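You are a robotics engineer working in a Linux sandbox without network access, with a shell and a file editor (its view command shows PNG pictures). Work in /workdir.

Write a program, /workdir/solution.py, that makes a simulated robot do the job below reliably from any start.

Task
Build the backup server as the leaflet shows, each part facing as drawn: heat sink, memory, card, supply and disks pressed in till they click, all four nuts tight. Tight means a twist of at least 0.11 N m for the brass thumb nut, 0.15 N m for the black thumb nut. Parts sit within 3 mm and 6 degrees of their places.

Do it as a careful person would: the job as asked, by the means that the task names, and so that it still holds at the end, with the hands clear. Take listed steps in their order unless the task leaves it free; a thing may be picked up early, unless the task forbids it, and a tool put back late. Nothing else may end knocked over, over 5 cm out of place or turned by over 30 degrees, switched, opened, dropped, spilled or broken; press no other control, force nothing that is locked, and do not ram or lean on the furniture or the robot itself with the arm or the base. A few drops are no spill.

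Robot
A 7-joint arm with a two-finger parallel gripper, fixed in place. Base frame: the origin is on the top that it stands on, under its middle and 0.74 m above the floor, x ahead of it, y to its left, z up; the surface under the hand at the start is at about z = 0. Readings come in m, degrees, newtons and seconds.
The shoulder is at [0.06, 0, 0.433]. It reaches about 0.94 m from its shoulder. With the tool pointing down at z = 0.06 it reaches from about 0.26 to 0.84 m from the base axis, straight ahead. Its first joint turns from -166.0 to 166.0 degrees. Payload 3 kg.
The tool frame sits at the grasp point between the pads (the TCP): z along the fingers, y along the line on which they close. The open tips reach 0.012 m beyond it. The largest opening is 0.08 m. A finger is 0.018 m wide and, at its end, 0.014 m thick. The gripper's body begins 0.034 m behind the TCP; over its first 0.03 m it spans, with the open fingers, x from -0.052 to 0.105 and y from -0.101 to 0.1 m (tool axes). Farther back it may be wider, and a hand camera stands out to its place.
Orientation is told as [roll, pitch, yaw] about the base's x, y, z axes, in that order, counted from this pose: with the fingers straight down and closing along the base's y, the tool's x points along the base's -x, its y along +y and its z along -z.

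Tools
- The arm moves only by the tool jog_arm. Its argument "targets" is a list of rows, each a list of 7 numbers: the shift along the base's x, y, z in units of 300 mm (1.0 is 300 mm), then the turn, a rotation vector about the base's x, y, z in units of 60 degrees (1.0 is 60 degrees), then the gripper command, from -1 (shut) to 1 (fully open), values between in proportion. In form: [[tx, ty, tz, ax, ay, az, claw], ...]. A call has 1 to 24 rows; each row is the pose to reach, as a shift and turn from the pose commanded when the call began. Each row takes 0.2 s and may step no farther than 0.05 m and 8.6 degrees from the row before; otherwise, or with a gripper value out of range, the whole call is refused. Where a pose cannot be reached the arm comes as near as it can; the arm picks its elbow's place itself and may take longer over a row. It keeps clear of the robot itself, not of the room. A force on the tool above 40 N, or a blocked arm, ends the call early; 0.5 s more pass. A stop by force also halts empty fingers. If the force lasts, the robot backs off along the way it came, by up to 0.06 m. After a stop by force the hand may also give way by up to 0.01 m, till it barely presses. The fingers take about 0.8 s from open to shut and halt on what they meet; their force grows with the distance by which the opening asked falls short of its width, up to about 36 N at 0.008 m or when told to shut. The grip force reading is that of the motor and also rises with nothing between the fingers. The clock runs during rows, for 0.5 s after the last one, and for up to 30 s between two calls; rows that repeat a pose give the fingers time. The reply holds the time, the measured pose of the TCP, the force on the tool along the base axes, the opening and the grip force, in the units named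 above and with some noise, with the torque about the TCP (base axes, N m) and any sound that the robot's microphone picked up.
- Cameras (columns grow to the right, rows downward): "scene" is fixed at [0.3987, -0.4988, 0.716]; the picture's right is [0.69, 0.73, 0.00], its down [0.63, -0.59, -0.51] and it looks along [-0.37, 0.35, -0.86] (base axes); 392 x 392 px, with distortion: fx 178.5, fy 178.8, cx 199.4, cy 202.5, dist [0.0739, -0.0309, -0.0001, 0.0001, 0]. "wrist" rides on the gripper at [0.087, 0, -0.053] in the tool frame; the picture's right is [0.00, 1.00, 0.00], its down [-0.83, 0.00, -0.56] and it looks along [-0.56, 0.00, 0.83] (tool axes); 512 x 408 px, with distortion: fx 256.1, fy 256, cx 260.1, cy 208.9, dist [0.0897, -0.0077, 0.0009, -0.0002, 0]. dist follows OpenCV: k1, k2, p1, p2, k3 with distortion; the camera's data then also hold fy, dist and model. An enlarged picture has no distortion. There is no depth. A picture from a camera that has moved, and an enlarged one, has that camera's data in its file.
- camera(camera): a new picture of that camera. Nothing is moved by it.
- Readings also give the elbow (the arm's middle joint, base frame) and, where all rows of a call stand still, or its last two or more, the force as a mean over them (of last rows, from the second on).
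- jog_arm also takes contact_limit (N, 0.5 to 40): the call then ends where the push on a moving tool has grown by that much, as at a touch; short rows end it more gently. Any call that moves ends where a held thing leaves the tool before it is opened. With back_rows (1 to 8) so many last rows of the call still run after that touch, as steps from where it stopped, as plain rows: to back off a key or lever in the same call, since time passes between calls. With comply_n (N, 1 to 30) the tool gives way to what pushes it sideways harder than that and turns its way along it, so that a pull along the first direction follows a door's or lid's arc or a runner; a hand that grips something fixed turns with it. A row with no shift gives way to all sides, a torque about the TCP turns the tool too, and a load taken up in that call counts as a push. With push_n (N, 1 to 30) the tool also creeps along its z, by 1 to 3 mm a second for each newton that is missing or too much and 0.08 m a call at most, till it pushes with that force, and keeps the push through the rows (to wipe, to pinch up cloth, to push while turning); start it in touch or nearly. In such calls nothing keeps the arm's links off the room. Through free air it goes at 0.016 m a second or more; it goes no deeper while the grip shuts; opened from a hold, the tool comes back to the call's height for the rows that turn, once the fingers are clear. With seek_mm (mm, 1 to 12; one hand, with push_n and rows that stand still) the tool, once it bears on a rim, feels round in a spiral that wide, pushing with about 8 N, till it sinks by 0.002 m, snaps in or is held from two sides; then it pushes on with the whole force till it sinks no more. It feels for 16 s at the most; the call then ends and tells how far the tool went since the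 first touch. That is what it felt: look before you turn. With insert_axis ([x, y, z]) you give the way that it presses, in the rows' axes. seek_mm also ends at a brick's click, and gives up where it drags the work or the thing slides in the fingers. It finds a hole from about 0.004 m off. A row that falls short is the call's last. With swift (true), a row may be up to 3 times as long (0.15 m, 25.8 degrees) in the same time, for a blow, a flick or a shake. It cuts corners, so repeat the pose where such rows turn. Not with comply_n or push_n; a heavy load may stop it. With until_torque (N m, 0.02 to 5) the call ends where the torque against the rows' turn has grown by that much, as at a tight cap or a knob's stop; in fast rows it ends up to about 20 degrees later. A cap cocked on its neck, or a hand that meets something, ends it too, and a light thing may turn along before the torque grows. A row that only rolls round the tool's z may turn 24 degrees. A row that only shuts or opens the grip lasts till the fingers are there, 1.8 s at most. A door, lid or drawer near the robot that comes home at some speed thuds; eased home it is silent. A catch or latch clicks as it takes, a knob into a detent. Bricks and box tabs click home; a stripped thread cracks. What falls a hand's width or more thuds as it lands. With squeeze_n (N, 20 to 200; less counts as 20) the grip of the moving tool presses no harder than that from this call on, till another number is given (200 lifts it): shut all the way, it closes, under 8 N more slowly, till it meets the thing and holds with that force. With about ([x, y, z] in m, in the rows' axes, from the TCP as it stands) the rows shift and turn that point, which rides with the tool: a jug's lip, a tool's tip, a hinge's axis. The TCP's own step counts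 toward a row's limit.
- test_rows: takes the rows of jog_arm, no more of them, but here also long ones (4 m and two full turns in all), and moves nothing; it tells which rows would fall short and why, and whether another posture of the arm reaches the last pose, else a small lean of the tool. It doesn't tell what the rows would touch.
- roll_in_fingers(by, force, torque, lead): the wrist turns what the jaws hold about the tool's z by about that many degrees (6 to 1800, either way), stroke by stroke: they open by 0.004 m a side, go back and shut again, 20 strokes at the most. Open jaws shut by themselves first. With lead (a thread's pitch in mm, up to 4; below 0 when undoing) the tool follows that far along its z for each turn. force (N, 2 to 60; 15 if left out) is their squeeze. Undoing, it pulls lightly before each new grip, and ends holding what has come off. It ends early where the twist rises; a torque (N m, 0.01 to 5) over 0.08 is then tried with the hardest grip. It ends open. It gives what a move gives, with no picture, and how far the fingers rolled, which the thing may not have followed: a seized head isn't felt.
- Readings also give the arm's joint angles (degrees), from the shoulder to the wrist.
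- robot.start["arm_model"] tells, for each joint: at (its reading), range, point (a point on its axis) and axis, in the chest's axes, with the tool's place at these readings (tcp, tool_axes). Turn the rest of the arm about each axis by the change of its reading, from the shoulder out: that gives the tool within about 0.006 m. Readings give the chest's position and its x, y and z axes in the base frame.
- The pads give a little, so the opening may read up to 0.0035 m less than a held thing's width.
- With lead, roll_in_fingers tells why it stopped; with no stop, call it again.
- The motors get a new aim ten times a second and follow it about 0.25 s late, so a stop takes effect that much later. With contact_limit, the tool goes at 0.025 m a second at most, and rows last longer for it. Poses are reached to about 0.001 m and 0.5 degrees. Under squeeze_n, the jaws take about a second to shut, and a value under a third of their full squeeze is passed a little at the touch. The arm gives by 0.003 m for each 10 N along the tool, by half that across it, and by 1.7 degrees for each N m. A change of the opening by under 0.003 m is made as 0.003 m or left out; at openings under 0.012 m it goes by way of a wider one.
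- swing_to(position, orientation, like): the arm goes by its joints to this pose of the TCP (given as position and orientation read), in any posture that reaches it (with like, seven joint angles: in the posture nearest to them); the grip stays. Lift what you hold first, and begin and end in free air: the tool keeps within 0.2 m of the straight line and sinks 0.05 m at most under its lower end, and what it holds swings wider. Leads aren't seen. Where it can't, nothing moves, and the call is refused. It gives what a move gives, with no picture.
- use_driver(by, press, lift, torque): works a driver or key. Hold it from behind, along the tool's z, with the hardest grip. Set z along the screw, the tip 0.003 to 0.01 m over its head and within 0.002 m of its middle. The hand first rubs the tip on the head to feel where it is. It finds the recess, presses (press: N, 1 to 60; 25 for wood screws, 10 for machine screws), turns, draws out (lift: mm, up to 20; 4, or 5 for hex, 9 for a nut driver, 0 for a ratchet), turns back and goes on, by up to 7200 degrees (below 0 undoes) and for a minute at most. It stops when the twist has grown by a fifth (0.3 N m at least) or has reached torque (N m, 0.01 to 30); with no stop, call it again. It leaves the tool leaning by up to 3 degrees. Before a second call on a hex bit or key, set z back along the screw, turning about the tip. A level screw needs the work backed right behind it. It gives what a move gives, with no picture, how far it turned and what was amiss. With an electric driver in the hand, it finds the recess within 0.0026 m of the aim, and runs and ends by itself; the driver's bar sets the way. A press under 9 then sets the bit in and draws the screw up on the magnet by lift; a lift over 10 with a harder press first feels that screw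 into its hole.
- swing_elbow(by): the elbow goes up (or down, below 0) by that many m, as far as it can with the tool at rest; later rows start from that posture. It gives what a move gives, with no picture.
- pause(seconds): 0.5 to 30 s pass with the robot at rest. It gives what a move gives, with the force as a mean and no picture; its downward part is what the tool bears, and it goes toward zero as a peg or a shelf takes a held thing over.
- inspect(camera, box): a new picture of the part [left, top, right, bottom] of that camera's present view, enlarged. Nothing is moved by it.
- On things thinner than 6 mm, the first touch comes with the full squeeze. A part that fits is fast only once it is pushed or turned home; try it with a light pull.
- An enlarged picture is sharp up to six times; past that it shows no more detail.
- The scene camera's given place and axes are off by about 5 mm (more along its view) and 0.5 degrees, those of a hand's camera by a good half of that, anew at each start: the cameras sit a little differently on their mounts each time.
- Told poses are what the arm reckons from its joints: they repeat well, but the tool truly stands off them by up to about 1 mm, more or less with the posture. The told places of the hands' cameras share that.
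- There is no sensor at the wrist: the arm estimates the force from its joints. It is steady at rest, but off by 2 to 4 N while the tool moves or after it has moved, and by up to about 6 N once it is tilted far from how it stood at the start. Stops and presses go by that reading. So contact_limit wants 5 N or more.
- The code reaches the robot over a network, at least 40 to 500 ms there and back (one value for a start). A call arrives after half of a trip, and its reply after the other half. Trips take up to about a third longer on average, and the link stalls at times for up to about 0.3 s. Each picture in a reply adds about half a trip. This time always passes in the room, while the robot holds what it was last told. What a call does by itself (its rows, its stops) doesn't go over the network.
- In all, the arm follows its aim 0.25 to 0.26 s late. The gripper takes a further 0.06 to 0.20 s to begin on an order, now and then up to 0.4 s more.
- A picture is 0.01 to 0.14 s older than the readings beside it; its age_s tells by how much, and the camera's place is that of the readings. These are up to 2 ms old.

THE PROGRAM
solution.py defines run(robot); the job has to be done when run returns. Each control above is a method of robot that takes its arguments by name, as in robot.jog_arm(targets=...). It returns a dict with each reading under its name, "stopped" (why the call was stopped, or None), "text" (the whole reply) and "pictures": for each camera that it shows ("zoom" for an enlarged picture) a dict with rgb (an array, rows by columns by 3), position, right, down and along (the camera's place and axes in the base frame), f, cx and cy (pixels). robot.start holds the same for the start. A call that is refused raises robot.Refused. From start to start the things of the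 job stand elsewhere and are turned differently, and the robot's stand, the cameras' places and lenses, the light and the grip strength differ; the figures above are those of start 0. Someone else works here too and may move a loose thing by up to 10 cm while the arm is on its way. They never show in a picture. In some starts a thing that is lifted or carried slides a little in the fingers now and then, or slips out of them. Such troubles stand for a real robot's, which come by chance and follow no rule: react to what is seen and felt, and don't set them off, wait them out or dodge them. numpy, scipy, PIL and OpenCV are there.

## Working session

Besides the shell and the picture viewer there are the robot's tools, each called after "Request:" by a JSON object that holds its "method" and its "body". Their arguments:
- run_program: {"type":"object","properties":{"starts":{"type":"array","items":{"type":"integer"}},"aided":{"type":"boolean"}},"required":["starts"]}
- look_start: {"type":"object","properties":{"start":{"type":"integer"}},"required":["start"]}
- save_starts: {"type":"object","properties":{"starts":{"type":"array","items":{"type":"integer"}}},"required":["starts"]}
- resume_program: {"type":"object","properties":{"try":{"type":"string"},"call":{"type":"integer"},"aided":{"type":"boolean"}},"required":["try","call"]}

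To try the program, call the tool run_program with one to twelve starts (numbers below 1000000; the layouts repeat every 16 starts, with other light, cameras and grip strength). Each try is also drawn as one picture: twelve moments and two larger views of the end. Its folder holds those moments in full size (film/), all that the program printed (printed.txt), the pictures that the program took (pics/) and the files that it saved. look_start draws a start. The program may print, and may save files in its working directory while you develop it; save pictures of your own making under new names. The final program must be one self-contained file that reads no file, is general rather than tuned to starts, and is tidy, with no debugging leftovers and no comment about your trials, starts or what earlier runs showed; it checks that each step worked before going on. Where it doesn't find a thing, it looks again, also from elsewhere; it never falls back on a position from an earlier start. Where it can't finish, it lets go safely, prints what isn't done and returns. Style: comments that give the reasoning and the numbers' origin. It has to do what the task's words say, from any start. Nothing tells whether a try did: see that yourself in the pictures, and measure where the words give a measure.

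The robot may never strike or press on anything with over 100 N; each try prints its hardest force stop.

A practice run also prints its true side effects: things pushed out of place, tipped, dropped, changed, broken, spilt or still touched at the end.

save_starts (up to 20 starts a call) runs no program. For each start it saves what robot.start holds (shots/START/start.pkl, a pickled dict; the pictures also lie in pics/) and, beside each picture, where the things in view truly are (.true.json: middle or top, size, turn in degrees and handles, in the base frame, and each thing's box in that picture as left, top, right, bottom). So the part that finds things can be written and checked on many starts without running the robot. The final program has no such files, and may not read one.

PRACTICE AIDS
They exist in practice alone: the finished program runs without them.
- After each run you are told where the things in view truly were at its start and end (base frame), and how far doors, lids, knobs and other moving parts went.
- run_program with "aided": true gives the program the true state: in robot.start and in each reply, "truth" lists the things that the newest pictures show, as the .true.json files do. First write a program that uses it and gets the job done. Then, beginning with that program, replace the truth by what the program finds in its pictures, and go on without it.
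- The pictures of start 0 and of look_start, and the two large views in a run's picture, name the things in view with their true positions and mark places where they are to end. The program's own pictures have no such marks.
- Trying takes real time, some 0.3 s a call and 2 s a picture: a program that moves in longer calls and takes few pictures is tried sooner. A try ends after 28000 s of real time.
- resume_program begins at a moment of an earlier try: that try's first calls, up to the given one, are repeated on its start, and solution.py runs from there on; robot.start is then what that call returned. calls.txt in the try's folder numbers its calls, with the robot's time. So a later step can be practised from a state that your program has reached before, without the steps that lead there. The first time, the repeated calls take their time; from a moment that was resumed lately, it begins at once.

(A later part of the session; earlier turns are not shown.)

```bash
cd /workdir; cat src/40_parts.py; cat src/45_scene.py | head -150
```

```text
# ---------------------------------------------------------------------------------------------------------------------
# The kit. Sizes are measured from close pictures, to about 0.1 mm. Each part's origin is the middle of its underside,
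# and its axes are those of the chassis when it faces as the leaflet draws it: x towards the disks, y to the supply.
# ---------------------------------------------------------------------------------------------------------------------

FLOOR, STANDOFF, BOARD_TOP, SHOULDER_OF_POST = 8, 15, 3, 108.7
BOARD_PLACE = (-82, -35)
HOLES = ((-53, -50), (53, 44))  # in the board; the studs stand under them
STUD_TOP, POST_TOP = 30, 131
SOCKET, CHIPSET, CARD_SLOT, MEMORY_SLOTS = (32, -30), (-17, -9), (-52, -4), ((-16, 28), (-16, 51))
SUPPLY_PLACE, FAN_PLACES, POSTS = (-85, 73), ((12, -50), (12, 50)), ((76, -90), (76, 90))
BAYS = [(100, 26 * (i - 2.5)) for i in range(6)]
DISK_ORDER = ("blue", "orange", "blue", "blue", "orange", "blue")


def pockets(places, length, width, z, colour):
    """Solids and lines of pockets. Their rims are flat for 1.65 mm and then slope inwards, to lead a part in."""
    return ([block(about(x, length), about(y, width), z, colour) for x, y in places],
            [frame(about(x, length - 3.3), about(y, width - 3.3), z[1]) for x, y in places])


def assembled(*groups):
    return Shape(*([item for group in groups for item in group[i]] for i in range(2)))


def chassis_shape():
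    x, y = (-155, 155), (-110.6, 108)
    walls = [block(span, y, (0, 22), "steel") for span in ((-155, -152.3), (152.3, 155))]
    walls += [block(x, span, (0, 22), "steel") for span in ((-110.6, -107.9), (105.3, 108))]
    solids, lines = walls + [block(x, y, (0, FLOOR))], [frame((-152.3, 152.3), (-107.9, 105.3), FLOOR)]
    for hole in itertools.product(*zip(*HOLES)):
        place = np.add(BOARD_PLACE, hole)
        solids.append(rod(*place, 11.2, (FLOOR, STANDOFF), "brass"))
        if hole in HOLES:
            solids.append(rod(*place, 4.9, (STANDOFF, STUD_TOP - 1.6), "steel"))
    for place in POSTS:
        solids += [rod(*place, 10.4, (FLOOR, SHOULDER_OF_POST)),
                   rod(*place, 6, (SHOULDER_OF_POST, POST_TOP - 1.7), "steel")]
        top = ring((*place, SHOULDER_OF_POST), 12.1, sides=6, phase=30)
        lines += [top, np.stack([top[:, 0], top[:, 0] * [1, 1, 0] + FLOOR * MM * Z], 1)]
    return assembled((solids, lines), pockets([SUPPLY_PLACE], 117.3, 51.3, (FLOOR, 22), "steel"),
                     pockets(FAN_PLACES, 22.2, 57.2, (FLOOR, 32), "black"),
                     pockets(BAYS, 79, 21.1, (FLOOR, 63), "dark"))


def board_shape():
    x, y = SOCKET
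    solids = [block(130, 125, (0, BOARD_TOP), "green"),
              block(about(CHIPSET[0], 22), about(CHIPSET[1], 22), (BOARD_TOP, 23), "black"),
              block(about(x, 13.6), about(y, 13.6), (BOARD_TOP, 3.2), "dark"),
              block(about(x, 35.4), about(y, 35.4), (BOARD_TOP, 3.1), "brass")]
    for a in SIDES:
        solids += [block(about(x + a * 19.8, 1.8), about(y, 41.4), (BOARD_TOP, 6), "pale"),
                   block(about(x, 41.4), about(y + a * 19.8, 1.8), (BOARD_TOP, 6), "pale")]
        for b in SIDES:  # the corner brackets that take the heat sink
            solids += [block(about(x + a * 25.8, 1.6), about(y + b * 21.1, 11), (BOARD_TOP, 15), "black"),
                       block(about(x + a * 21.1, 11), about(y + b * 25.8, 1.6), (BOARD_TOP, 15), "black")]
    return assembled((solids, [ring((*hole, BOARD_TOP), 6.8) for hole in HOLES]),
                     pockets([CARD_SLOT], 10.55, 51.25, (BOARD_TOP, 10), "pale"),
                     pockets(MEMORY_SLOTS, 75.2, 10.55, (BOARD_TOP, 10), "blue"))


def disk_shape(colour):
    label = [loop(np.array([[-29.5, -5.9, 13.3], [29.5, -5.9, 13.3], [29.5, -5.9, 86.7], [-29.5, -5.9, 86.7]]) * MM)]
    return Shape([block(69.7, 11.8, (0, 94.8), "steel"), block(69.7, 11.8, (94.8, 100), colour),
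                  block((3.2, 32.6), 9.6, (100, 119.6), colour), block(71, 13, (0, 20))], label)


def nut_shape(head, neck, neck_height, bore, colour):
    top = neck_height + 10
    return Shape([rod(0, 0, head, (neck_height, top), colour), rod(0, 0, neck, (0, neck_height), colour)],
                 [ring((0, 0, z), bore) for z in (0, top)])


RESTS = {"upright": np.eye(3), "on +x": rot(1, 90), "on -x": rot(1, -90), "on +y": rot(0, -90), "on -y": rot(0, 90),
         "upside down": rot(1, 180)}


class Kind:
    """A sort of part: its looks, its bulk, the turn after which it is the same again, and how many the kit has."""

    def __init__(self, name, colour, shape, hull, period, count=1):
        self.name, self.colour, self.shape, self.hull = name, colour, shape, Boxes.of(hull)
        self.period, self.count = period, count
        # Nuts are round, and the tall brass ones often lie on their sides.
        self.rests = ["upright", "on +x", "upside down"] if period == 0 else list(RESTS)
        self.usual_rests = self.rests[:2 if colour == "brass" else 1]


def span(place, length, width, low, high):
    return *about(place[0], length), *about(place[1], width), low, high


MIDDLE = (0, 0)
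CHASSIS = Kind("chassis", "dark", chassis_shape(),
               [(-155, 155, -111, 108, 0, FLOOR), (-155, -152, -111, 108, 0, 22), (152, 155, -111, 108, 0, 22),
                (-155, 155, -111, -108, 0, 22), (-155, 155, 105, 108, 0, 22), (60.5, 139.5, -76, 76, 0, 63),
                span(SUPPLY_PLACE, 117, 51, 0, 22)] + [span(p, 22, 57, 0, 32) for p in FAN_PLACES]
               + [span(p, 11, 11, 0, SHOULDER_OF_POST) for p in POSTS] + [span(p, 6, 6, 0, POST_TOP) for p in POSTS]
               + [span(np.add(BOARD_PLACE, h), 5, 5, 0, STUD_TOP) for h in HOLES], 360)
BOARD = Kind("mainboard", "green", board_shape(),
             [span(MIDDLE, 130, 125, 0, BOARD_TOP), span(CHIPSET, 22, 22, 0, 23), span(CARD_SLOT, 10.5, 51, 0, 10),
              span(SOCKET, 41, 41, 0, BOARD_TOP)] + [span(p, 75, 10.5, 0, 10) for p in MEMORY_SLOTS]
             + [span(np.add(SOCKET, (a * 21, b * 21)), 11, 11, 0, 15) for a in SIDES for b in SIDES], 360)
BRASS_NUT = Kind("brass thumb nut", "brass", nut_shape(19, 12.8, 12.1, 5.5, "brass"), [span(MIDDLE, 17.5, 17.5, 12, 22), span(MIDDLE, 12.8, 12.8, 0, 12)], 0, 2)
PROCESSOR = Kind("processor", "tin", Shape([block(33.8, 33.8, (0, 1.5), "green"), block(32.3, 32.3, (1.5, 6), "tin")]),
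                 [span(MIDDLE, 34, 34, 0, 6)], 90)
HEAT_SINK = Kind("heat sink", "copper", Shape([block(45.8, 45.7, (0, 5.5), "copper")]
                                    + [block(46, about(4.04 * (i - 5.5), 1.75), (5.5, 32), "copper") for i in range(12)]),
                 [span(MIDDLE, 46, 46, 0, 32)], 180)
MEMORY = Kind("memory module", "green", Shape([block(68, 1.6, (0, 30), "green"), block(69, 4, (0, 7))]
                                     + [block(about(16 * (i - 1.5), 12), 3.7, (11, 27.1), "black") for i in range(4)]),
              [span(MIDDLE, 68, 3.7, 0, 30)], 180, 2)
CARD = Kind("card", "red", Shape([block(1.65, 44, (0, 46.1), "red"), block(13.8, (-21.8, -3.1), (28.3, 43.9), "steel"),
                           block(3.7, (0, 16.1), (14.2, 31.1), "black"), block(4, 45, (0, 7))]),
            [span(MIDDLE, 3.7, 44, 0, 46), (-7, 7, -22, -3, 28, 44)], 360)
SUPPLY = Kind("power supply", "yellow", Shape([block(109.2, 43.3, (0, 39.8), "black"),
                                     block((-49.7, 5.7), 32.2, (39.8, 39.9), "yellow")]),
              [span(MIDDLE, 110, 44, 0, 40)], 360)
FAN = Kind("fan", "grey", Shape([block(15.1, 50, (0, 50.1), "grey"), block(16, 51, (0, 9))], [ring((x, 0, 25.1), 45.8, 0) for x in (-7.5, 7.5)]),
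           [span(MIDDLE, 15, 50, 0, 50)], 180, 2)
DISKS = {colour: Kind(colour + " disk", colour, disk_shape(colour), [span(MIDDLE, 70, 12, 0, 100), (3, 33, -5, 5, 100, 120)],
                      360, DISK_ORDER.count(colour)) for colour in ("orange", "blue")}
BAR = Kind("clamp bar", "yellow", Shape([block(16, 202.2, (0, 9.6), "yellow")], [ring((0, y, 9.6), 7.7) for y in (-90, 90)]),
           [span(MIDDLE, 16, 202, 0, 10)], 180)
BLACK_NUT = Kind("black thumb nut", "graphite", nut_shape(24, 13.6, 8.1, 6.5, "graphite"), [span(MIDDLE, 22, 22, 0, 18)], 0, 2)
# The leaflet is an A3 sheet that leans back at 60 degrees, 8 mm up from where its plane meets the table.
LEAFLET_SLOPE = Pose(R=rot(0, 60)) @ at(0, 8, 0)
LEAFLET_FRAMES = [frame(420, (0, 297), 0), frame(402, (8, 94), 0), frame(402, (95, 182), 0), frame((-122, -41), (8, 182), 0)]
LEAFLET = Kind("leaflet", "pale", Shape([block(420, (4, 5), (0, 1))], [LEAFLET_SLOPE @ f for f in LEAFLET_FRAMES]), [], 360)
LEAFLET.hull = Boxes.join([Boxes.of([(-212, 212, 0, 299, -150, 0)]).placed(LEAFLET_SLOPE), Boxes.of([(-212, 212, 3, 160, 0, 8)])])
LEAFLET_SHEET = Shape([block(420, (0, 297), (-2, 0))])
LEAFLET_GROUND = Boxes.of([(-212, 212, 0, 400, 0, 8)])  # covered by it, or out of reach behind it
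# Large things come first, so that small ones are not mistaken for details of them.
KINDS = [BOARD, SUPPLY, BAR, *DISKS.values(), HEAT_SINK, CARD, MEMORY, FAN, PROCESSOR, BRASS_NUT, BLACK_NUT]


# ---------------------------------------------------------------------------------------------------------------------
# The scene: what lies where
# ---------------------------------------------------------------------------------------------------------------------

MAT, STAND = 8 * MM, 16 * MM  # heights of the mats, and of the processor's stand on one
TABLE = Boxes.of([(-1000, 1000, -1000, 1000, -100, 0)])
# Before anything is known: the tallest part is 131 mm, and the leaflet stands somewhere beyond half a metre.
ANY_PART = Boxes.of([(-1000, 1000, -1000, 1000, -100, 140)])
UNKNOWN_ROOM = Boxes.join([ANY_PART] + [Boxes.of([(500, 1000, -200, 200, 0, 270)]).placed(at(0, 0, 0, a)) for a in (-70, -35, 0, 35)])
# Places to look down from, in the chassis' frame (mm): over the mats at its two ends, then farther afield.
LOOKOUTS = [(320, -90), (290, 100), (-300, 70), (-330, -130), (-430, 40), (-200, -60), (0, -20), (200, 20), (400, 130),
            (500, -180), (200, -260), (-200, -260), (-500, -180)]
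SURVEY_HEIGHT = 0.36


class Thing:
    def __init__(self, kind, pose):
        self.kind, self.pose = kind, pose
        self.fitted = False  # True once it is built in
        self.level = None  # the height of what it was set down on
        self.home = None  # where it first stood upright, which may be a holder
        self.attempts = 0  # at fetching it

    @property
    def hull(self):
        return self.kind.hull.placed(self.pose)

    @property
    def middle(self):
        return self.pose @ self.kind.shape.middle

    @property
    def lowest(self):
        hull = self.hull
        return (hull.centres[:, 2] - (abs(hull.axes[:, 2]) * hull.halves).sum(1)).min()

    def flattened(self):
        """The same part turned about its middle till it lies level, and which of its axes is then upright."""
        up = np.argmax(abs(self.pose.R[2]))
        upward = self.pose.R[:, up] * np.sign(self.pose.R[2, up])
        turn = Rotation.align_vectors([Z], [upward])[0].as_matrix() @ self.pose.R
        return Thing(self.kind, Pose(self.middle - turn @ self.kind.shape.middle, turn)), np.arange(3) == up

    def gap_to(self, boxes):
        return self.kind.hull.gaps(self.pose.t[None], self.pose.R[None], boxes)[0]

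    def overlaps(self, other):
        """Whether two parts reach into each other by more than errors of measuring explain."""
        return self.gap_to(other.hull) < (-0.002 if other.kind is self.kind else -0.005)


def grid(centre, radius, step):
    line = np.arange(-radius, radius + step, step)
    spots = np.stack(np.meshgrid(line, line), -1).reshape(-1, 2)
    return spots[norm(spots) <= radius] + centre[:2]


class Scene:
    """Takes pictures with the wrist camera and keeps track of the things that they show."""

    def __init__(self, arm):
        self.arm = arm
        self.lens = arm.robot.start["pictures"]["wrist"]
        self.camera = arm.pose.inv @ View(self.lens, Pose()).told  # in the tool frame
        self.mount, self.white = Pose(), None
        self.chassis = self.leaflet = self.last_seen = None
        self.things, self.sketches = [], {}

    def obstacles(self, *without):
        if self.leaflet is None:
            return UNKNOWN_ROOM
        return Boxes.join([TABLE, self.leaflet.hull] + [t.hull for t in self.things if t not in without])

    def screens(self):
        hand, plate = (Shape([(c, h + 0.001, False, None) for c, h in zip(boxes.centres, boxes.halves)])
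                       for boxes in (fingers(self.arm.width), PLATE))
        sheet = [(LEAFLET_SHEET, self.leaflet.pose @ LEAFLET_SLOPE)] if self.leaflet else []
        return [(hand, self.arm.pose), (plate, Pose())] + sheet + [(t.kind.shape, t.pose) for t in self.things]

    def shoot(self, box):
        picture = self.arm.robot.inspect(camera="wrist", box=[int(round(b)) for b in box])["pictures"]["zoom"]
        return View(picture, self.mount, self.screens(), self.white)

    def wide(self):
        return self.shoot([0, 0, *self.lens["rgb"].shape[1::-1]])

    def quarters(self):
        half = np.array(self.lens["rgb"].shape[1::-1]) // 2
        return [self.shoot([*(corner * half), *((corner + 1) * half)]) for corner in np.array([[0, 0], [1, 0], [0, 1], [1, 1]])]

    def close_up(self, points, margin, sought=None):
        """A picture enlarged as far as it still takes in these points with a margin (m); sharp up to six times."""
        local = (self.arm.pose @ self.camera @ self.mount).inv @ points
        depth = np.maximum(local[:, 2:], 0.02)
        flat = local[:, :2] / depth
        pixels = flat * (1 + self.lens["dist"][0] * np.minimum(norm(flat), 1.3) ** 2)[:, None] * self.lens["f"]
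        size = np.array(self.lens["rgb"].shape[1::-1])
        low, high = (np.clip(pick(pixels + side * margin / depth * self.lens["f"], 0) + (self.lens["cx"], self.lens["cy"]), 0, size)
                     for pick, side in ((np.min, -1), (np.max, 1)))
        extent = size * max(((high - low) / size).max(), 1 / 6)
        corner = np.clip((low + high - extent) / 2, 0, size - extent)
        view = self.shoot([*corner, *(corner + extent)])
        # The part that is sought may have moved, so it hides nothing at its old place.
        view.screens = [(shape, pose) for shape, pose in view.screens if not sought or pose is not sought.pose]
        return view

    def go_look(self, target, distance, slant=0, unlike=None):
        """Brings the camera's axis onto a point, by the easiest yaw, and no nearer than is safe. Returns whether it
        got there. The way of looking differs by 22 degrees or more from `unlike`, if that is given."""
        clearance = Clearance(Boxes.join([self.obstacles(), ANY_PART]), self.arm.opening)
        ahead = math.degrees(math.atan2(target[1], target[0]))
        tilt = math.degrees(math.acos(self.camera.R[2, 2]))
        for turn in (0, 35, -35, 70, -70, 110, -110, 180):
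            R = tool_turn(ahead + turn, tilt - slant)
            if unlike is not None and R @ self.camera.R[:, 2] @ unit(unlike) > math.cos(math.radians(22)):
                continue
            poses = [Pose(target - R @ (self.camera @ (d * Z)), R) for d in distance + np.arange(0, 0.13, 0.02)]
            poses = list(itertools.compress(poses, clearance.are_open(*clearance.gaps(*stack(poses)))))[:1]
            if poses and clearance.joint_room(poses) > 4 and self.arm.travel(poses, clearance):
                return True
        return False

    def sketch(self, kind, rest):
        if (kind, rest) not in self.sketches:
            self.sketches[kind, rest] = Sketch(kind.shape, kind.colour, RESTS[rest])
        return self.sketches[kind, rest]

    def tint(self, kind, pose, views):
        """The share of a part's most telling colour that the pictures show where it should be."""
        sketch = self.sketch(kind, "upright")
        points = sketch.rest.inv @ sketch.groups[1][0]
        values = []
        for view in views:
            maps, stride = view.clues(2)
            pixels = view.project(pose @ points[view.in_sight(kind.shape, pose, points)])
            values += list(maps[(*(np.rint(pixels[:, ::-1]).astype(int) // stride).T, sketch.key_layer)])
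        return np.sum(values, dtype=float) / 255 / (len(values) + 3)

    def measure(self, kind, guess, views, spread, pivot=None):
        """A part's pose near a guess, and how sure that is, from 0 to 1."""
        views = [v for v in views if v.shows(v.project(guess @ kind.shape.middle), -0.5 * kind.shape.radius * v.f / 0.3)] or views
        pose, share = fit(kind.shape, guess, views, spread, pivot)
        return pose, share * min(1, 0.3 + 1.2 * self.tint(kind, pose, views))

    def candidates(self, kind, views, spots, fallen):
        """Where the pictures may show a part of this kind: (sureness, pose), best first."""
        found = []
        heights = [0, MAT] + ([STAND, 0.045] if fallen else [STAND] * (kind is PROCESSOR))
        for rest in kind.rests if fallen else kind.usual_rests:
            sketch = self.sketch(kind, rest)
```

```bash
cd /workdir; sed -n 151,330p src/45_scene.py
```

```text
            places = sketch.search(views, spots, heights, kind.period if rest == "upright" else 360, 2 * kind.count + 2)
            for place, rating in zip(places, sketch.rate(np.array(places).reshape(-1, 4), views, 0.002, 120)):
                if rating > 0.45:
                    tip = 1.5 if rest == "upright" else 6
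                    pose, sureness = self.measure(kind, sketch.pose(place), views, (1.5, 1.5, 2.5, tip, tip, 3))
                    found.append((math.sqrt(sureness * rating), pose))
        return sorted(found, key=lambda entry: -entry[0])

    def find_chassis(self):
        """Looks ahead and to both sides till it sees the chassis; returns its pose and the pictures."""
        views = []
        for bearing in (0, -35, 35, -70, 70):
            if self.go_look(rot(2, bearing) @ [0.35, 0, 0], 0.42):
                views.append(self.wide())
                if self.chassis is None:
                    self.white = table_grey(views)
                for view in views:
                    view.white, view.screens = self.white, view.screens[:2]
                sketch = self.sketch(CHASSIS, "upright")
                places = sketch.search(views, lambda step: grid(np.array([0.3, 0]), 0.3, step), [0], 360, 3)
                found = [fit(CHASSIS.shape, sketch.pose(p), views[-1:], (4, 4, 3, 0.4, 0.4, 1)) for p in places]
                pose, share = max(found, key=lambda entry: entry[1], default=(None, 0))
                LOG("chassis", [round(f[1], 2) for f in found])
                if share > (0.45 if self.chassis is None else 0.35):  # later on, parts hide much of it
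                    return pose, views
        raise Trouble("the chassis is not to be seen")

    def move_build(self, change):
        for thing in self.things:
            if thing.fitted:
                thing.pose = (change @ thing.pose).squared()

    def set_up(self):
        """Finds the chassis, learns from it how the camera is mounted, and finds the leaflet behind it."""
        self.arm.set_opening(0)
        pose, views = self.find_chassis()
        # Rolling the hand on the spot shows the camera's place about the tool's axis.
        bearing = math.degrees(math.atan2(pose.t[1], pose.t[0]))
        for yaw in (-85, -10, 65, 140):
            tool = Pose(rot(2, bearing) @ [0.375, 0, 0.26], tool_turn(bearing + yaw))
            if self.arm.travel([tool], Clearance(UNKNOWN_ROOM, 0)):
                views.append(self.wide())
        self.mount, pose = calibrate(CHASSIS.shape, pose, views)
        self.chassis = Thing(CHASSIS, pose)
        self.chassis.fitted = True
        self.things.append(self.chassis)
        for view in views:
            view.camera = view.told @ self.mount
            view.screens.append((CHASSIS.shape, pose))
        found = [fit(LEAFLET.shape, pose @ at(x, y, 0), views, (20, 5, 0.3, 0.1, 0.1, 3))
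                 for x in (-40, 0, 40) for y in range(135, 250, 12)]
        place, share = max(found, key=lambda entry: entry[1])
        LOG("mount", self.mount.t / MM, turn_between(np.eye(3), self.mount.R), "chassis", pose.t / MM, pose.yaw,
            "leaflet", (pose.inv @ place).t / MM, (pose.inv @ place).yaw, sorted(round(f[1], 2) for f in found)[::-4])
        # A leaflet that was not made out is taken to stand as near as it can.
        self.leaflet = Thing(LEAFLET, place if share > 0.4 else pose @ at(0, 135, 0))

    def missing(self):
        return [kind for kind in KINDS if sum(thing.kind is kind for thing in self.things) < kind.count]

    def free_spots(self, centre, radius, fallen):
        """A function that gives, for a grid step, the spots to try around a point; only a fallen part lies on others."""
        taken = Boxes.join([t.hull for t in self.things if not fallen] + [LEAFLET_GROUND.placed(self.leaflet.pose)])

        def spots(step):
            places = grid(centre, radius, step)
            offsets = np.pad(places[:, None] - taken.centres[:, :2], ((0, 0), (0, 0), (0, 1)))
            return places[(abs(np.einsum("kji,nkj->nki", taken.axes, offsets)) > taken.halves + 0.004).any(2).all(1)]
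        return spots

    def has_room(self, thing):
        """Whether a part can lie like this: neither inside something else nor in mid-air."""
        others = [other for other in self.things + [self.leaflet] if other is not thing]
        borne = thing.lowest < STAND + 0.006 or any(thing.gap_to(other.hull) < 0.008 for other in others)
        return borne and thing.lowest > -0.006 and not any(map(thing.overlaps, others))

    def check(self, thing):
        """How sure an enlarged picture makes it that a part lies about there."""
        view = self.close_up(thing.pose @ thing.kind.shape.corners, 0.01)
        sureness = self.examine(thing, view) * view.cover(thing.kind.shape, thing.pose) ** 0.5
        LOG("  %s %s %.2f" % (view.name, thing.kind.name, sureness), (thing.middle / MM).round(), round(thing.pose.yaw), round(thing.pose.tilt), self.has_room(thing))
        return sureness * self.has_room(thing)

    def scan(self, centre, radius, kinds, fallen):
        """Looks for the missing parts from where the camera is, and checks each in an enlarged picture."""
        views, hunches = self.quarters(), []
        for kind in kinds:
            known, tried = -1, []
            while kind in self.missing() and known < len(self.things):  # one find may bring out another behind it
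                known = len(self.things)
                for promise, guess in self.candidates(kind, views, self.free_spots(centre, radius, fallen), fallen):
                    thing = Thing(kind, guess)
                    if (promise < 0.45 or kind not in self.missing() or not self.has_room(thing) or len(tried) > 9
                            or any(norm(middle - thing.middle) < 0.004 for middle in tried)):
                        continue
                    tried.append(thing.middle)
                    sureness = self.check(thing)
                    if fallen and sureness > 0.38:
                        hunches.append((sureness * promise, thing))
                    elif sureness > 0.5 and sureness * promise > 0.36:
                        self.things.append(thing)
                        for view in views:
                            view.screens.append((kind.shape, thing.pose))
        # In any rest and at any height, a pocket or a wall can pass for a part, but not from two sides.
        for _, thing in sorted(hunches, key=lambda hunch: -hunch[0])[:4]:
            sight = thing.middle - views[0].camera.t
            if thing.kind in self.missing() and self.has_room(thing) and any(
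                    self.go_look(thing.middle, 0.25, slant, sight) and self.check(thing) > 0.5 for slant in (30, 12)):
                self.things.append(thing)

    def levels(self, thing):
        """The heights at which a loose part may rest: table, mat or stand, or the top of something below it."""
        if thing.level is not None:
            return [thing.level]
        others = Boxes.join([other.hull for other in self.things if other is not thing])
        offsets = np.einsum("kji,kj->ki", others.axes, (thing.middle - others.centres) * [1, 1, 0])
        tops = others.centres[:, 2] + (abs(others.axes[:, 2]) * others.halves).sum(1)
        below = (abs(offsets) < others.halves + 0.003).all(1) & (abs(tops - thing.lowest) < 0.02)
        return [0, MAT] + [STAND] * (thing.kind is PROCESSOR) + list(tops[below])

    def examine(self, thing, view):
        """Corrects a loose part's pose from a close picture; returns how sure that is."""
        kind, found, levels = thing.kind, [], self.levels(thing)
        for guess in [thing.pose] + [thing.pose @ at(0, 0, 0, 180)] * (kind.period == 360):
            for spread, doubt in (((4, 4, 5, 12, 12, 6), 0.14), ((2.5, 2.5, 3, 2, 2, 3), 0.1)):
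                free, sureness = self.measure(kind, guess, [view], spread)
                found.append((sureness - doubt, sureness, free))
            # One picture tells distance and slant poorly. If the part may well lie flat at a known level, it does.
            for start, level in itertools.product((guess, free), levels):
                flat, upright = Thing(kind, start).flattened()
                sight = flat.middle - view.camera.t
                spread = np.r_[np.where(upright, 0.2, 2), np.where(upright, 2.5, 0.05)]
                pose, sureness = self.measure(kind, flat.pose.shifted(sight * (level - flat.lowest) / sight[2]), [view], spread)
                found.append((sureness, sureness, pose))
        _, sureness, pose = max(found, key=lambda entry: entry[0])
        LOG("  examine", view.name, kind.name, [round(float(f[1]), 2) for f in found], pose.t / MM, round(pose.yaw), round(pose.tilt, 1))
        if kind.period == 0 and pose.tilt > 10:  # a round part's spin is free, so its y is taken to be level
            pose = pose @ at(0, 0, 0, math.degrees(math.atan2(pose.R[2, 1], pose.R[2, 0])))
        if sureness > 0.45:
            thing.pose = pose
        return sureness

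    def refresh(self, thing):
        """Measures a loose part anew from close by; returns whether it is still about there."""
        return self.examine(thing, self.close_up(thing.pose @ thing.kind.shape.corners, 0.012, thing)) > 0.45

    def look_again(self, thing):
        """Looks at a loose part from farther off, in case glare or a poor angle hid it."""
        return any(self.go_look(thing.middle, 0.25, slant) and self.refresh(thing) for slant in (35, 5))

    def lose(self, thing):
        self.things.remove(thing)
        self.last_seen = thing

    def loose(self, kind):
        return [thing for thing in self.things if thing.kind is kind and not thing.fitted]

    def survey(self, kinds, fallen=False):
        """Looks over the table, from more and more places, till no part of these kinds is missing."""
        self.arm.set_opening(0)
        for x, y in LOOKOUTS:
            target = self.chassis.pose @ (np.array([x, y, 0]) * MM)
            if set(kinds) & set(self.missing()) and self.go_look(target, SURVEY_HEIGHT):
                self.scan(target, 0.25, kinds, fallen)

    def find_again(self, kind):
        """Looks for a missing part round where it was last seen, and then all over the table, however it lies."""
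        self.arm.set_opening(0)
        lost = self.last_seen if self.last_seen and self.last_seen.kind is kind else None
        for aside, slant in (((0, 0, 0), 10), ((0.05, 0.07, 0), 0), ((0.05, -0.07, 0), 25)) if lost else ():
            if kind in self.missing() and self.go_look(lost.middle * [1, 1, 0] + aside, 0.32, slant):
                self.scan(lost.middle, 0.18, [kind], True)
        self.survey([kind], True)
        if lost and kind not in self.missing():
            self.things[-1].home, self.last_seen = lost.home, None
```

```bash
cd /workdir; cat src/50_handling.py
```

```text
# ---------------------------------------------------------------------------------------------------------------------
# Handling: picking a part up and bringing it to its place
# ---------------------------------------------------------------------------------------------------------------------

# Where each part is gripped: a point in its frame (mm), the closing line's yaw (0 is along y) and its width there (mm).
# The tips reach 6 mm past the point, which keeps them clear of the rims and neighbours at the part's place.
DISK_HOLDS = [((18, 0, 108), 90, 29.4), ((0, 0, 88), 90, 69.7)]
HOLDS = {BOARD: [((*CHIPSET, 12), 0, 22), ((*CHIPSET, 22.5), 90, 22)],
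         BRASS_NUT: [((0, 0, 17), 0, 17.5)],
         PROCESSOR: [((0, 0, 7.8), yaw, 33.8) for yaw in (0, 90)],
         HEAT_SINK: [((0, 0, 23), yaw, 46) for yaw in (0, 90)],
         MEMORY: [((0, 0, 21), 90, 68)],
         CARD: [((0, -12, 36), 90, 13.8), ((0, 0, 35), 0, 44)],
         SUPPLY: [((0, 0, 27), 0, 43.3)],
         FAN: [((0, 0, 40), 90, 15), ((0, 0, 39), 0, 50)],
         DISKS["blue"]: DISK_HOLDS, DISKS["orange"]: DISK_HOLDS,
         BAR: [((0, 0, 8), 90, 16)],
         BLACK_NUT: [((0, 0, 16), 0, 22.5)]}
HOLDER_DEPTHS = {MEMORY: 7 * MM, CARD: 7 * MM, **dict.fromkeys(DISKS.values(), 20 * MM)}  # of the holders on the mats
PAD_POINT = 6 * MM  # beyond the TCP
# Close to the robot's foot only narrow ranges of lean fit, so the small leans come in fine steps.
LEANS = sorted({*range(-132, 133, 12), *range(-52, 53, 4)})
ROUGH_LEANS = (0, 12, -12, 20, -20, 30, 38, 42, -36, 52, -52, 66)
WIDEST = 0.073  # what the fingers can take with some play
PLAY, RELEASE = 9 * MM, 5 * MM  # the fingers open this much wider than the part, to take it and to let it go
HOVER = 12 * MM  # a part is lined up this far above where it first meets its seat
BACK = Pose(-0.05 * Z)  # drawn back like this from a grip, the camera has a good view of the part
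TOUCH = 7  # N; the force reading wanders by up to 4 N while the arm moves
MAT_LEVEL = Boxes.of([(-1000, 1000, -1000, 1000, -100, MAT / MM)])
CARRY_FLOOR = Boxes.of([(-1000, 1000, -1000, 1000, -100, 50)])  # room for a low thing that someone has moved


class Grip:
    """The tool's pose in a part's frame, and the width there. The opening may read less than that by `give`."""

    def __init__(self, tool, width, cost=0.0, give=0.0045):
        self.tool, self.width, self.cost, self.give = tool, width, cost, give

    def opening(self, play):
        return min(self.width + play, FULL_OPENING)


def grips(kind):
    """All grips on a kind of part, the straight and deep ones first."""
    found = []
    for rank, (point, yaw, width) in enumerate(HOLDS[kind]):
        for turn, lean, back in itertools.product(range(0, 360, 180 if kind.period else 15), LEANS, (0, 1.5, 3, 4.5)):
            tool = Pose(np.array(point) * MM, tool_turn(yaw + turn, lean)) @ Pose(-(PAD_POINT + back * MM) * Z)
            bite = kind.shape.high[2] - min((tool @ (np.array([x, 0, 12]) * MM))[2] for x in (-9, 9))
            if abs(lean) > 45 or bite > 0.0035:  # how far the deeper corner of a tip gets below the part's top
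                found.append(Grip(tool, width * MM, 0.2 * rank + 0.15 * back + 0.8 * bool(lean) + abs(lean) / 60))
    room = HAND.gaps(*stack([grip.tool for grip in found]), kind.hull)
    return sorted((grip for grip, gap in zip(found, room) if gap > 0.002), key=lambda grip: grip.cost)


def rough_grips(thing):
    """Grips from above on a part however it lies, good enough to move it or to turn it over."""
    flat, upright = thing.flattened()
    first, found = math.degrees(math.atan2(*flat.pose.R[1::-1, np.argmin(upright)])), []
    for turn in range(0, 360, 90 if thing.kind.period else 15):
        axes = flat.pose.R.T @ rot(2, first + turn)  # along the pads, along the closing line and up, in the part's frame
        low, high = np.array([thing.kind.shape.extent(axis) for axis in axes.T]).T
        size = high - low
        depth = min(size[2] - 0.0013, 0.017)
        for lean, aside in itertools.product(ROUGH_LEANS, (0, -0.27, 0.27)) if size[1] < WIDEST else ():
            # The tips' lowest corner goes that deep, and the middle of what the pads then cover goes on the spot.
            R, corner = tool_turn(0, lean), np.array([-9 * np.sign(lean), 0, 12]) * MM
            inwards = R @ (PAD_POINT * Z - corner)
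            place = (low + high) / 2 + aside * size * X - min(1, depth / 2 / inwards[2]) * inwards
            tool = Pose(R=axes) @ Pose([*place[:2], high[2] - depth] - R @ corner, R)
            askew = turn % 90 and not upright[2]
            found.append(Grip(tool, size[1], 1.8 + abs(lean) / 60 + 1.5 * abs(aside) + bool(askew), size[1] / 2.5))
    return found


def quarter_turns(kind, turn):
    """How many turns about a closing line bring a part upright from a rest. Upside down counts as the worst."""
    up = np.argmax(abs(turn[2]))
    if up == 2:
        return 0 if turn[2, 2] > 0 else 3
    return 1 if (kind.shape.high - kind.shape.low)[1 - up] < WIDEST else 2


def alike(kind, pose):
    """All poses in which a part looks as it does in this one."""
    return [pose @ at(0, 0, 0, yaw) for yaw in range(0, 360, kind.period or 15)]


class Handler:
    def __init__(self, scene):
        self.scene, self.arm = scene, scene.arm
        self.held = self.grip = self.taken = None  # `taken` is the tool's pose on the part when it last moved there
        self.grips = {kind: grips(kind) for kind in KINDS}
        self.bench = None  # the place that the mainboard came from: flat, free and easy to reach
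        self.intent, self.failures = None, []  # the tool's pose that is being worked at, and those that did not work out

    def ease(self, tool, clearance, rise=0.05):
        """How comfortably the tool gets to a pose and away again: up to 2, and below 0 where it cannot."""
        if tool.R[2, 2] > -0.35 or clearance.to_things([tool]) < 0.001 or HAND.gaps(*stack([tool]), MAT_LEVEL)[0] < 0.002:
            return -1
        above, back = tool.shifted(rise * Z), tool @ BACK
        way = line(tool, above) + line(tool, back)
        gap = min(clearance.to_things(way), 0.5 * clearance.to_body(way) + 0.001)
        room = clearance.joint_room([tool, above]) if gap > 0.001 else 0
        failed = sum(math.exp(-(norm(turn_between(other.R, tool.R)) / 12) ** 2)
                     for other in self.failures if norm(other.t - tool.t) < 0.02)
        return (min(gap / 0.006, 1) + min(room / 12, 1)) * 0.35 ** failed if room > 2 else -1

    def is_reached(self, tools, hover, clearance):
        """The costly checks: a way in to these poses, and the arm's own word where they are close to its body."""
        way = next(clearance.ways_out([hover, *tools]), None)
        nearer = [tool.shifted(0.002 * unit((SHOULDER - tool.t) * [1, 1, 0])) for tool in tools]
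        return way is not None and all(clearance.to_body([tool]) > 0.015 or self.arm.can_reach(tool, clearance.opening)
                                       for tool in nearer + line(hover, way[0], 0.03))

    def choose(self, thing, options, goals, entry):
        """The best grip with the best of the goals for it, or None if no grip suits both the part and a goal."""
        ground = Boxes.of([span(thing.middle / MM, 120, 120, -50, min(thing.lowest, MAT) / MM - 0.3)])
        obstacles, known = Boxes.join([self.scene.obstacles(thing), ground]), {}
        # A part that looks the same when turned round is still best left facing as it came.
        goal_costs = [norm(turn_between(thing.pose.R, goal.R)) / (150 if thing.kind.period else 900) for goal in goals]

        def key(tool, opening):
            return tuple(np.round(np.r_[tool.t * 200, tool.R.ravel() * 5, opening * 100], 1) + 0)

        def ease(tool, opening, rise):
            if key(tool, opening) not in known:
                known[key(tool, opening)] = self.ease(tool, Clearance(obstacles, opening), rise)
            return known[key(tool, opening)]

        def holds_up(grip, tool, play, hover):
            clearance = self.travelling(thing, grip, grip.opening(play))
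            if not self.is_reached([tool], tool.shifted(hover * Z), clearance):
                known[key(tool, clearance.opening)] = -1
            return known[key(tool, clearance.opening)] > 0

        for _ in range(25):
            best, choice = -math.inf, None
            for grip in options:
                if 6 - grip.cost - min(goal_costs) < best:
                    break
                tool = thing.pose @ grip.tool
                here = ease(tool, grip.opening(PLAY), 0.05)
                merit = here - grip.cost - norm(turn_between(self.arm.aim.R, tool.R)) / 900
                for goal, cost in zip(goals, goal_costs) if here > 0 else ():
                    there = ease(goal @ grip.tool, grip.opening(RELEASE), entry + 0.03) if merit + 4 - cost > best else -1
                    if there > 0 and merit + 2 * there - cost > best:
                        best, choice = merit + 2 * there - cost, (grip, goal)
            if not choice:
                return None
            grip, goal = choice
            LOG("choose", thing.kind.name, best, "cost", grip.cost, "width", grip.width / MM, "lean", round(math.degrees(math.asin(0.999999 * grip.tool.R[2, 0]))), "yaw", round(Pose(R=goal.R @ grip.tool.R @ DOWN).yaw), len(known))
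            if (holds_up(grip, thing.pose @ grip.tool, PLAY, 0.02)
                    and holds_up(grip, goal @ grip.tool, RELEASE, entry + HOVER)):
                return choice
        return None

    def travelling(self, *carrying):
        """The clearance for longer moves, as things are now or with a given thing, grip and opening."""
        thing, grip, opening = carrying or (self.held, self.grip, self.arm.opening)
        load = thing and thing.kind.hull.placed(grip.tool.inv)
        return Clearance(Boxes.join([self.scene.obstacles(thing), CARRY_FLOOR]), opening, load)

    def rise(self):
        self.arm.rise(self.travelling())

    def come_over(self, hover, *onward):
        """Travels to open air near a pose and comes in to it, in a posture that can go on through further poses."""
        self.intent, clearance = onward[0], self.travelling()
        for above, outside in itertools.islice(clearance.ways_out([hover, *onward]), 3):
            if self.arm.travel([outside, above, hover, *onward], clearance):
                break
        else:
            raise Hindered("found no clear way to " + np.array2string(hover.t, precision=3))
        if not self.held:
            self.arm.go(above, hover)
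            return
        self.arm.go(above)
        # The part may have slid down in the fingers on its way, and then it touches early.
        if self.arm.follow([hover], step=0.005, contact_limit=TOUCH):
            self.arm.go(self.arm.aim.shifted(min(HOVER, above.t[2] - self.arm.aim.t[2]) * Z))

    def pick(self, thing, goals, entry, roughly=False):
        """Picks a part up with a grip that also suits one of the goals; returns that goal, or None if no grip does."""
        arm, scene, kind = self.arm, self.scene, thing.kind
        seen_from_afar = False
        for _ in range(4):
            options = sorted(self.grips[kind] + (rough_grips(thing) if roughly else []), key=lambda grip: grip.cost)
            choice = self.choose(thing, options, goals, entry)
            if not choice:
                return None
            grip, goal = choice
            arm.set_opening(grip.opening(PLAY))
            planned = thing.pose @ grip.tool
            self.come_over(planned @ BACK, planned)
            if not scene.refresh(thing) and not seen_from_afar:
                seen_from_afar = scene.look_again(thing)
                if not seen_from_afar:
                    scene.lose(thing)
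                    raise Trouble("the " + kind.name + " is no longer where it was")
                continue
            tool = thing.pose @ grip.tool
            LOG("pick", kind.name, "off plan", (tool.t - planned.t) / MM, turn_between(planned.R, tool.R))
            if (norm(tool.t - planned.t) < 0.01 and norm(turn_between(planned.R, tool.R)) < 8
                    and self.ease(tool.shifted(0.0005 * Z), Clearance(scene.obstacles(thing), arm.opening)) > 0):
                break
            self.rise()
        else:
            raise Hindered("the " + kind.name + " is not seen the same way twice")
        arm.settle(tool @ Pose(-0.02 * Z))
        # A part that lies flat offers so little that the tips go down till they touch the ground.
        to_ground = 0.003 * Z * (thing.middle[2] - thing.lowest < 0.0025)
        stopped = arm.shift(tool.t - arm.pose.t - to_ground, step=0.004, contact_limit=TOUCH)
        if stopped and norm(tool.t - arm.pose.t) > 0.003:
            self.back_off()
            raise Hindered("the fingers met something beside the " + kind.name)
        arm.set_opening(0)
        LOG("  gripped", arm.width / MM, (arm.pose.t - tool.t) / MM)
        if not -grip.give < arm.width - grip.width < 0.003:
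            arm.set_opening(grip.opening(PLAY))
            self.back_off()
            raise Hindered("the fingers did not close on the " + kind.name)
        if thing.home is None and thing.pose.tilt < 5:
            thing.home = thing.pose
        self.bench = self.bench or thing.home
        self.held, self.taken, thing.level, arm.has_lost_load = thing, thing.pose.inv @ arm.pose, None, False
        self.grip = Grip(self.taken, grip.width)
        arm.go(arm.aim.shifted(0.025 * Z), step=0.006)
        self.check_load()
        self.rise()
        return goal

    def held_pose(self):
        return self.arm.pose @ self.grip.tool.inv

    def has_dropped(self):
        return self.held is not None and (self.arm.has_lost_load
                                          or self.arm.width < min(self.grip.width - 0.006, self.grip.width / 2))

    def check_load(self):
        if self.has_dropped():
            raise Trouble("the " + self.held.kind.name + " slipped out")

    def look_at_load(self, in_doubt=False):
        """Measures how the part sits in the fingers now; returns whether it could."""
        self.check_load()
        thing, kind, pads = self.held, self.held.kind, self.taken @ Pose(PAD_POINT * Z)
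        before = thing.pose = self.arm.pose @ self.taken.inv
        view = self.scene.close_up(before @ kind.shape.corners, 0.018, thing)
        pose, sureness = self.scene.measure(kind, before, [view], (0.7, 0.7, 0.5, 0.7, 0.8, 1.1), pads)
        LOG("  load", view.name, sureness, (before.inv @ pose).t / MM, turn_between(np.eye(3), (before.inv @ pose).R))
        # Between the pads a part can only slide in their plane (mm) and turn about the closing line.
        slides = itertools.product((0, -6, 6), (0, 5, 10, 15, 20, -5), (0, -10, 10, -20, 20))
        to_beat, in_sight = sureness + 0.06, view.cover(kind.shape, before) + 0.01
        for x, z, turn in slides if in_doubt or sureness < 0.58 else [(0, 0, 0)]:
            guess = nudged(before, pads, np.array([x * MM, 0, z * MM, 0, turn, 0]))
            slid, share = self.scene.measure(kind, guess, [view], (3, 1.2, 3, 1.5, 5, 2.5), pads)
            merit = share * min(1, 0.1 + view.cover(kind.shape, slid) / in_sight) - 0.002 * norm(slid.t - before.t) / MM
            if merit > max(to_beat, 0.4):
                pose, sureness, to_beat, self.taken = slid, share, merit, slid.inv @ self.arm.pose
                LOG("  slid", sureness, (before.inv @ pose).t / MM, turn_between(np.eye(3), (before.inv @ pose).R))
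        if sureness > 0.35:
            thing.pose, self.grip = pose, Grip(pose.inv @ self.arm.pose, self.grip.width)
        return sureness > 0.35

    def ease_with_load(self, goals, entry):
        """The goal that suits the present grip best, and its ease."""
        clearance = Clearance(self.scene.obstacles(self.held), self.grip.opening(RELEASE))
        return max(((self.ease(goal @ self.grip.tool, clearance, entry + 0.03), goal) for goal in goals),
                   key=lambda option: option[0])

    def feel_in(self, goal):
        """Lets a part that stands on a rim feel for its hole; returns how far it then stays above a pose."""
        self.arm.run_rows([self.arm.aim] * 4, push_n=9, seek_mm=4, insert_axis=[0, 0, -1])
        LOG("  felt", (self.held_pose().t - goal.t) / MM, self.arm.force, self.arm.reply["text"][-230:].replace("\n", " "))
        self.check_load()
        return (self.held_pose().t - goal.t)[2]

    def lower(self, goal, beyond):
        """Lowers the held part till it touches or is a little beyond a pose; returns how far it stays above that."""
        way = (self.held_pose().t - goal.t)[2] + beyond
        self.arm.shift(-way * Z, step=0.002 if way < 0.035 else 0.004, contact_limit=TOUCH)
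        self.check_load()
        LOG("  lowered", (self.held_pose().t - goal.t) / MM, self.arm.force)
        return (self.held_pose().t - goal.t)[2]

    def back_off(self):
        """Draws the hand back along the fingers, as far as it goes."""
        if not self.arm.follow([self.arm.aim @ Pose(-0.02 * Z)], 0.005):
            self.arm.follow([self.arm.aim @ BACK @ Pose(0.02 * Z)])

    def release(self):
        self.held.pose = self.held_pose()
        self.held = None
        self.arm.set_opening(self.grip.opening(RELEASE))
        self.back_off()

    def set_down(self, goal, entry):
        """Sets the held part down for a new grip; `entry` is the depth of the holder there, if any."""
        thing, tool = self.held, goal @ self.grip.tool
        self.come_over(tool.shifted((entry + HOVER) * Z), tool)
        self.look_at_load()
        self.arm.settle((goal @ self.grip.tool).shifted((entry + 0.006) * Z), self.grip.tool.inv.t)
        short = self.lower(goal, 0.004)
        if entry and short > 0.004:
            short = self.feel_in(goal)
        if short > (0.004 if entry else 0.008):
            self.arm.shift(HOVER * Z, step=0.005)
            raise Hindered("the " + thing.kind.name + " does not come down where it should")
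        self.release()
        thing.level = Thing(thing.kind, goal).lowest
        self.rise()

    def stopovers(self, thing):
        """Where to set a part down for a better grip, as poses and their entry: righted if possible, else as it lies."""
        kind, scene = thing.kind, self.scene
        others = [other for other in scene.things if other is not thing]
        if kind in HOLDER_DEPTHS and thing.home:
            yield alike(kind, thing.home), HOLDER_DEPTHS[kind]
        # With a small part, the hand turned on its side only clears the table if the part rests on something tall.
        tops = [other.pose @ (other.kind.shape.high * Z) for other in others
                if other.kind in (SUPPLY, HEAT_SINK) and other.pose.tilt < 8 and kind.shape.radius < 0.04]
        spots = [self.bench @ (x * X) for x in (0, 0.04, -0.04) if self.bench]
        spots = [spot for spot in spots if all(norm((other.middle - spot)[:2]) > 0.04 for other in others)][:1]
        lying, thin = thing.flattened()[0].pose.R, kind in (MEMORY, CARD)  # thin parts do not stand on an edge
        turns = [RESTS[rest] for rest in kind.rests
                 if quarter_turns(kind, RESTS[rest]) < quarter_turns(kind, lying) and not thin]
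        turns = sorted(turns, key=lambda turn: quarter_turns(kind, turn)) + [lying] * (not thin or abs(lying[2, 2]) < 0.5)
        for turn, point in itertools.product(turns, tops + spots if thin else spots + tops):
            resting = [Thing(kind, Pose(R=rot(2, yaw) @ turn)) for yaw in range(0, 360, 15)]
            yield [part.pose.shifted(point - [*part.middle[:2], part.lowest]) for part in resting], 0

    def put_back(self):
        """Gets rid of the held part: at a stopover, or else right below the hand."""
        self.held.pose = self.held_pose()
        for poses, entry in self.stopovers(self.held):
            ease, goal = self.ease_with_load(poses, entry)
            if ease > 0:
                try:
                    return self.set_down(goal, entry)
                except Hindered:
                    self.check_load()
        self.rise()
        self.arm.shift(-self.arm.pose.t * Z, step=0.004, contact_limit=TOUCH)
        self.release()
        self.rise()

    def fetch(self, thing, goals, entry):
        """Gets a part into the fingers in a grip that suits one of the goals, setting it down in between if need be."""
        visited = []
        for _ in range(5):
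            goal = self.pick(thing, goals, entry)
            if goal:
                return goal
            visited.append(Thing(thing.kind, thing.pose))
            for poses, depth in self.stopovers(thing):
                poses = [pose for pose in poses if not any(
                    norm(pose @ thing.kind.shape.middle - before.middle) < 0.01
                    and norm(turn_between(pose.R, before.pose.R)) < 55 for before in visited)]
                stopover = poses and self.pick(thing, poses, depth, True)
                if stopover:
                    self.set_down(stopover, depth)
                    break
            else:
                break
        raise Trouble("no grip suits the " + thing.kind.name)
```

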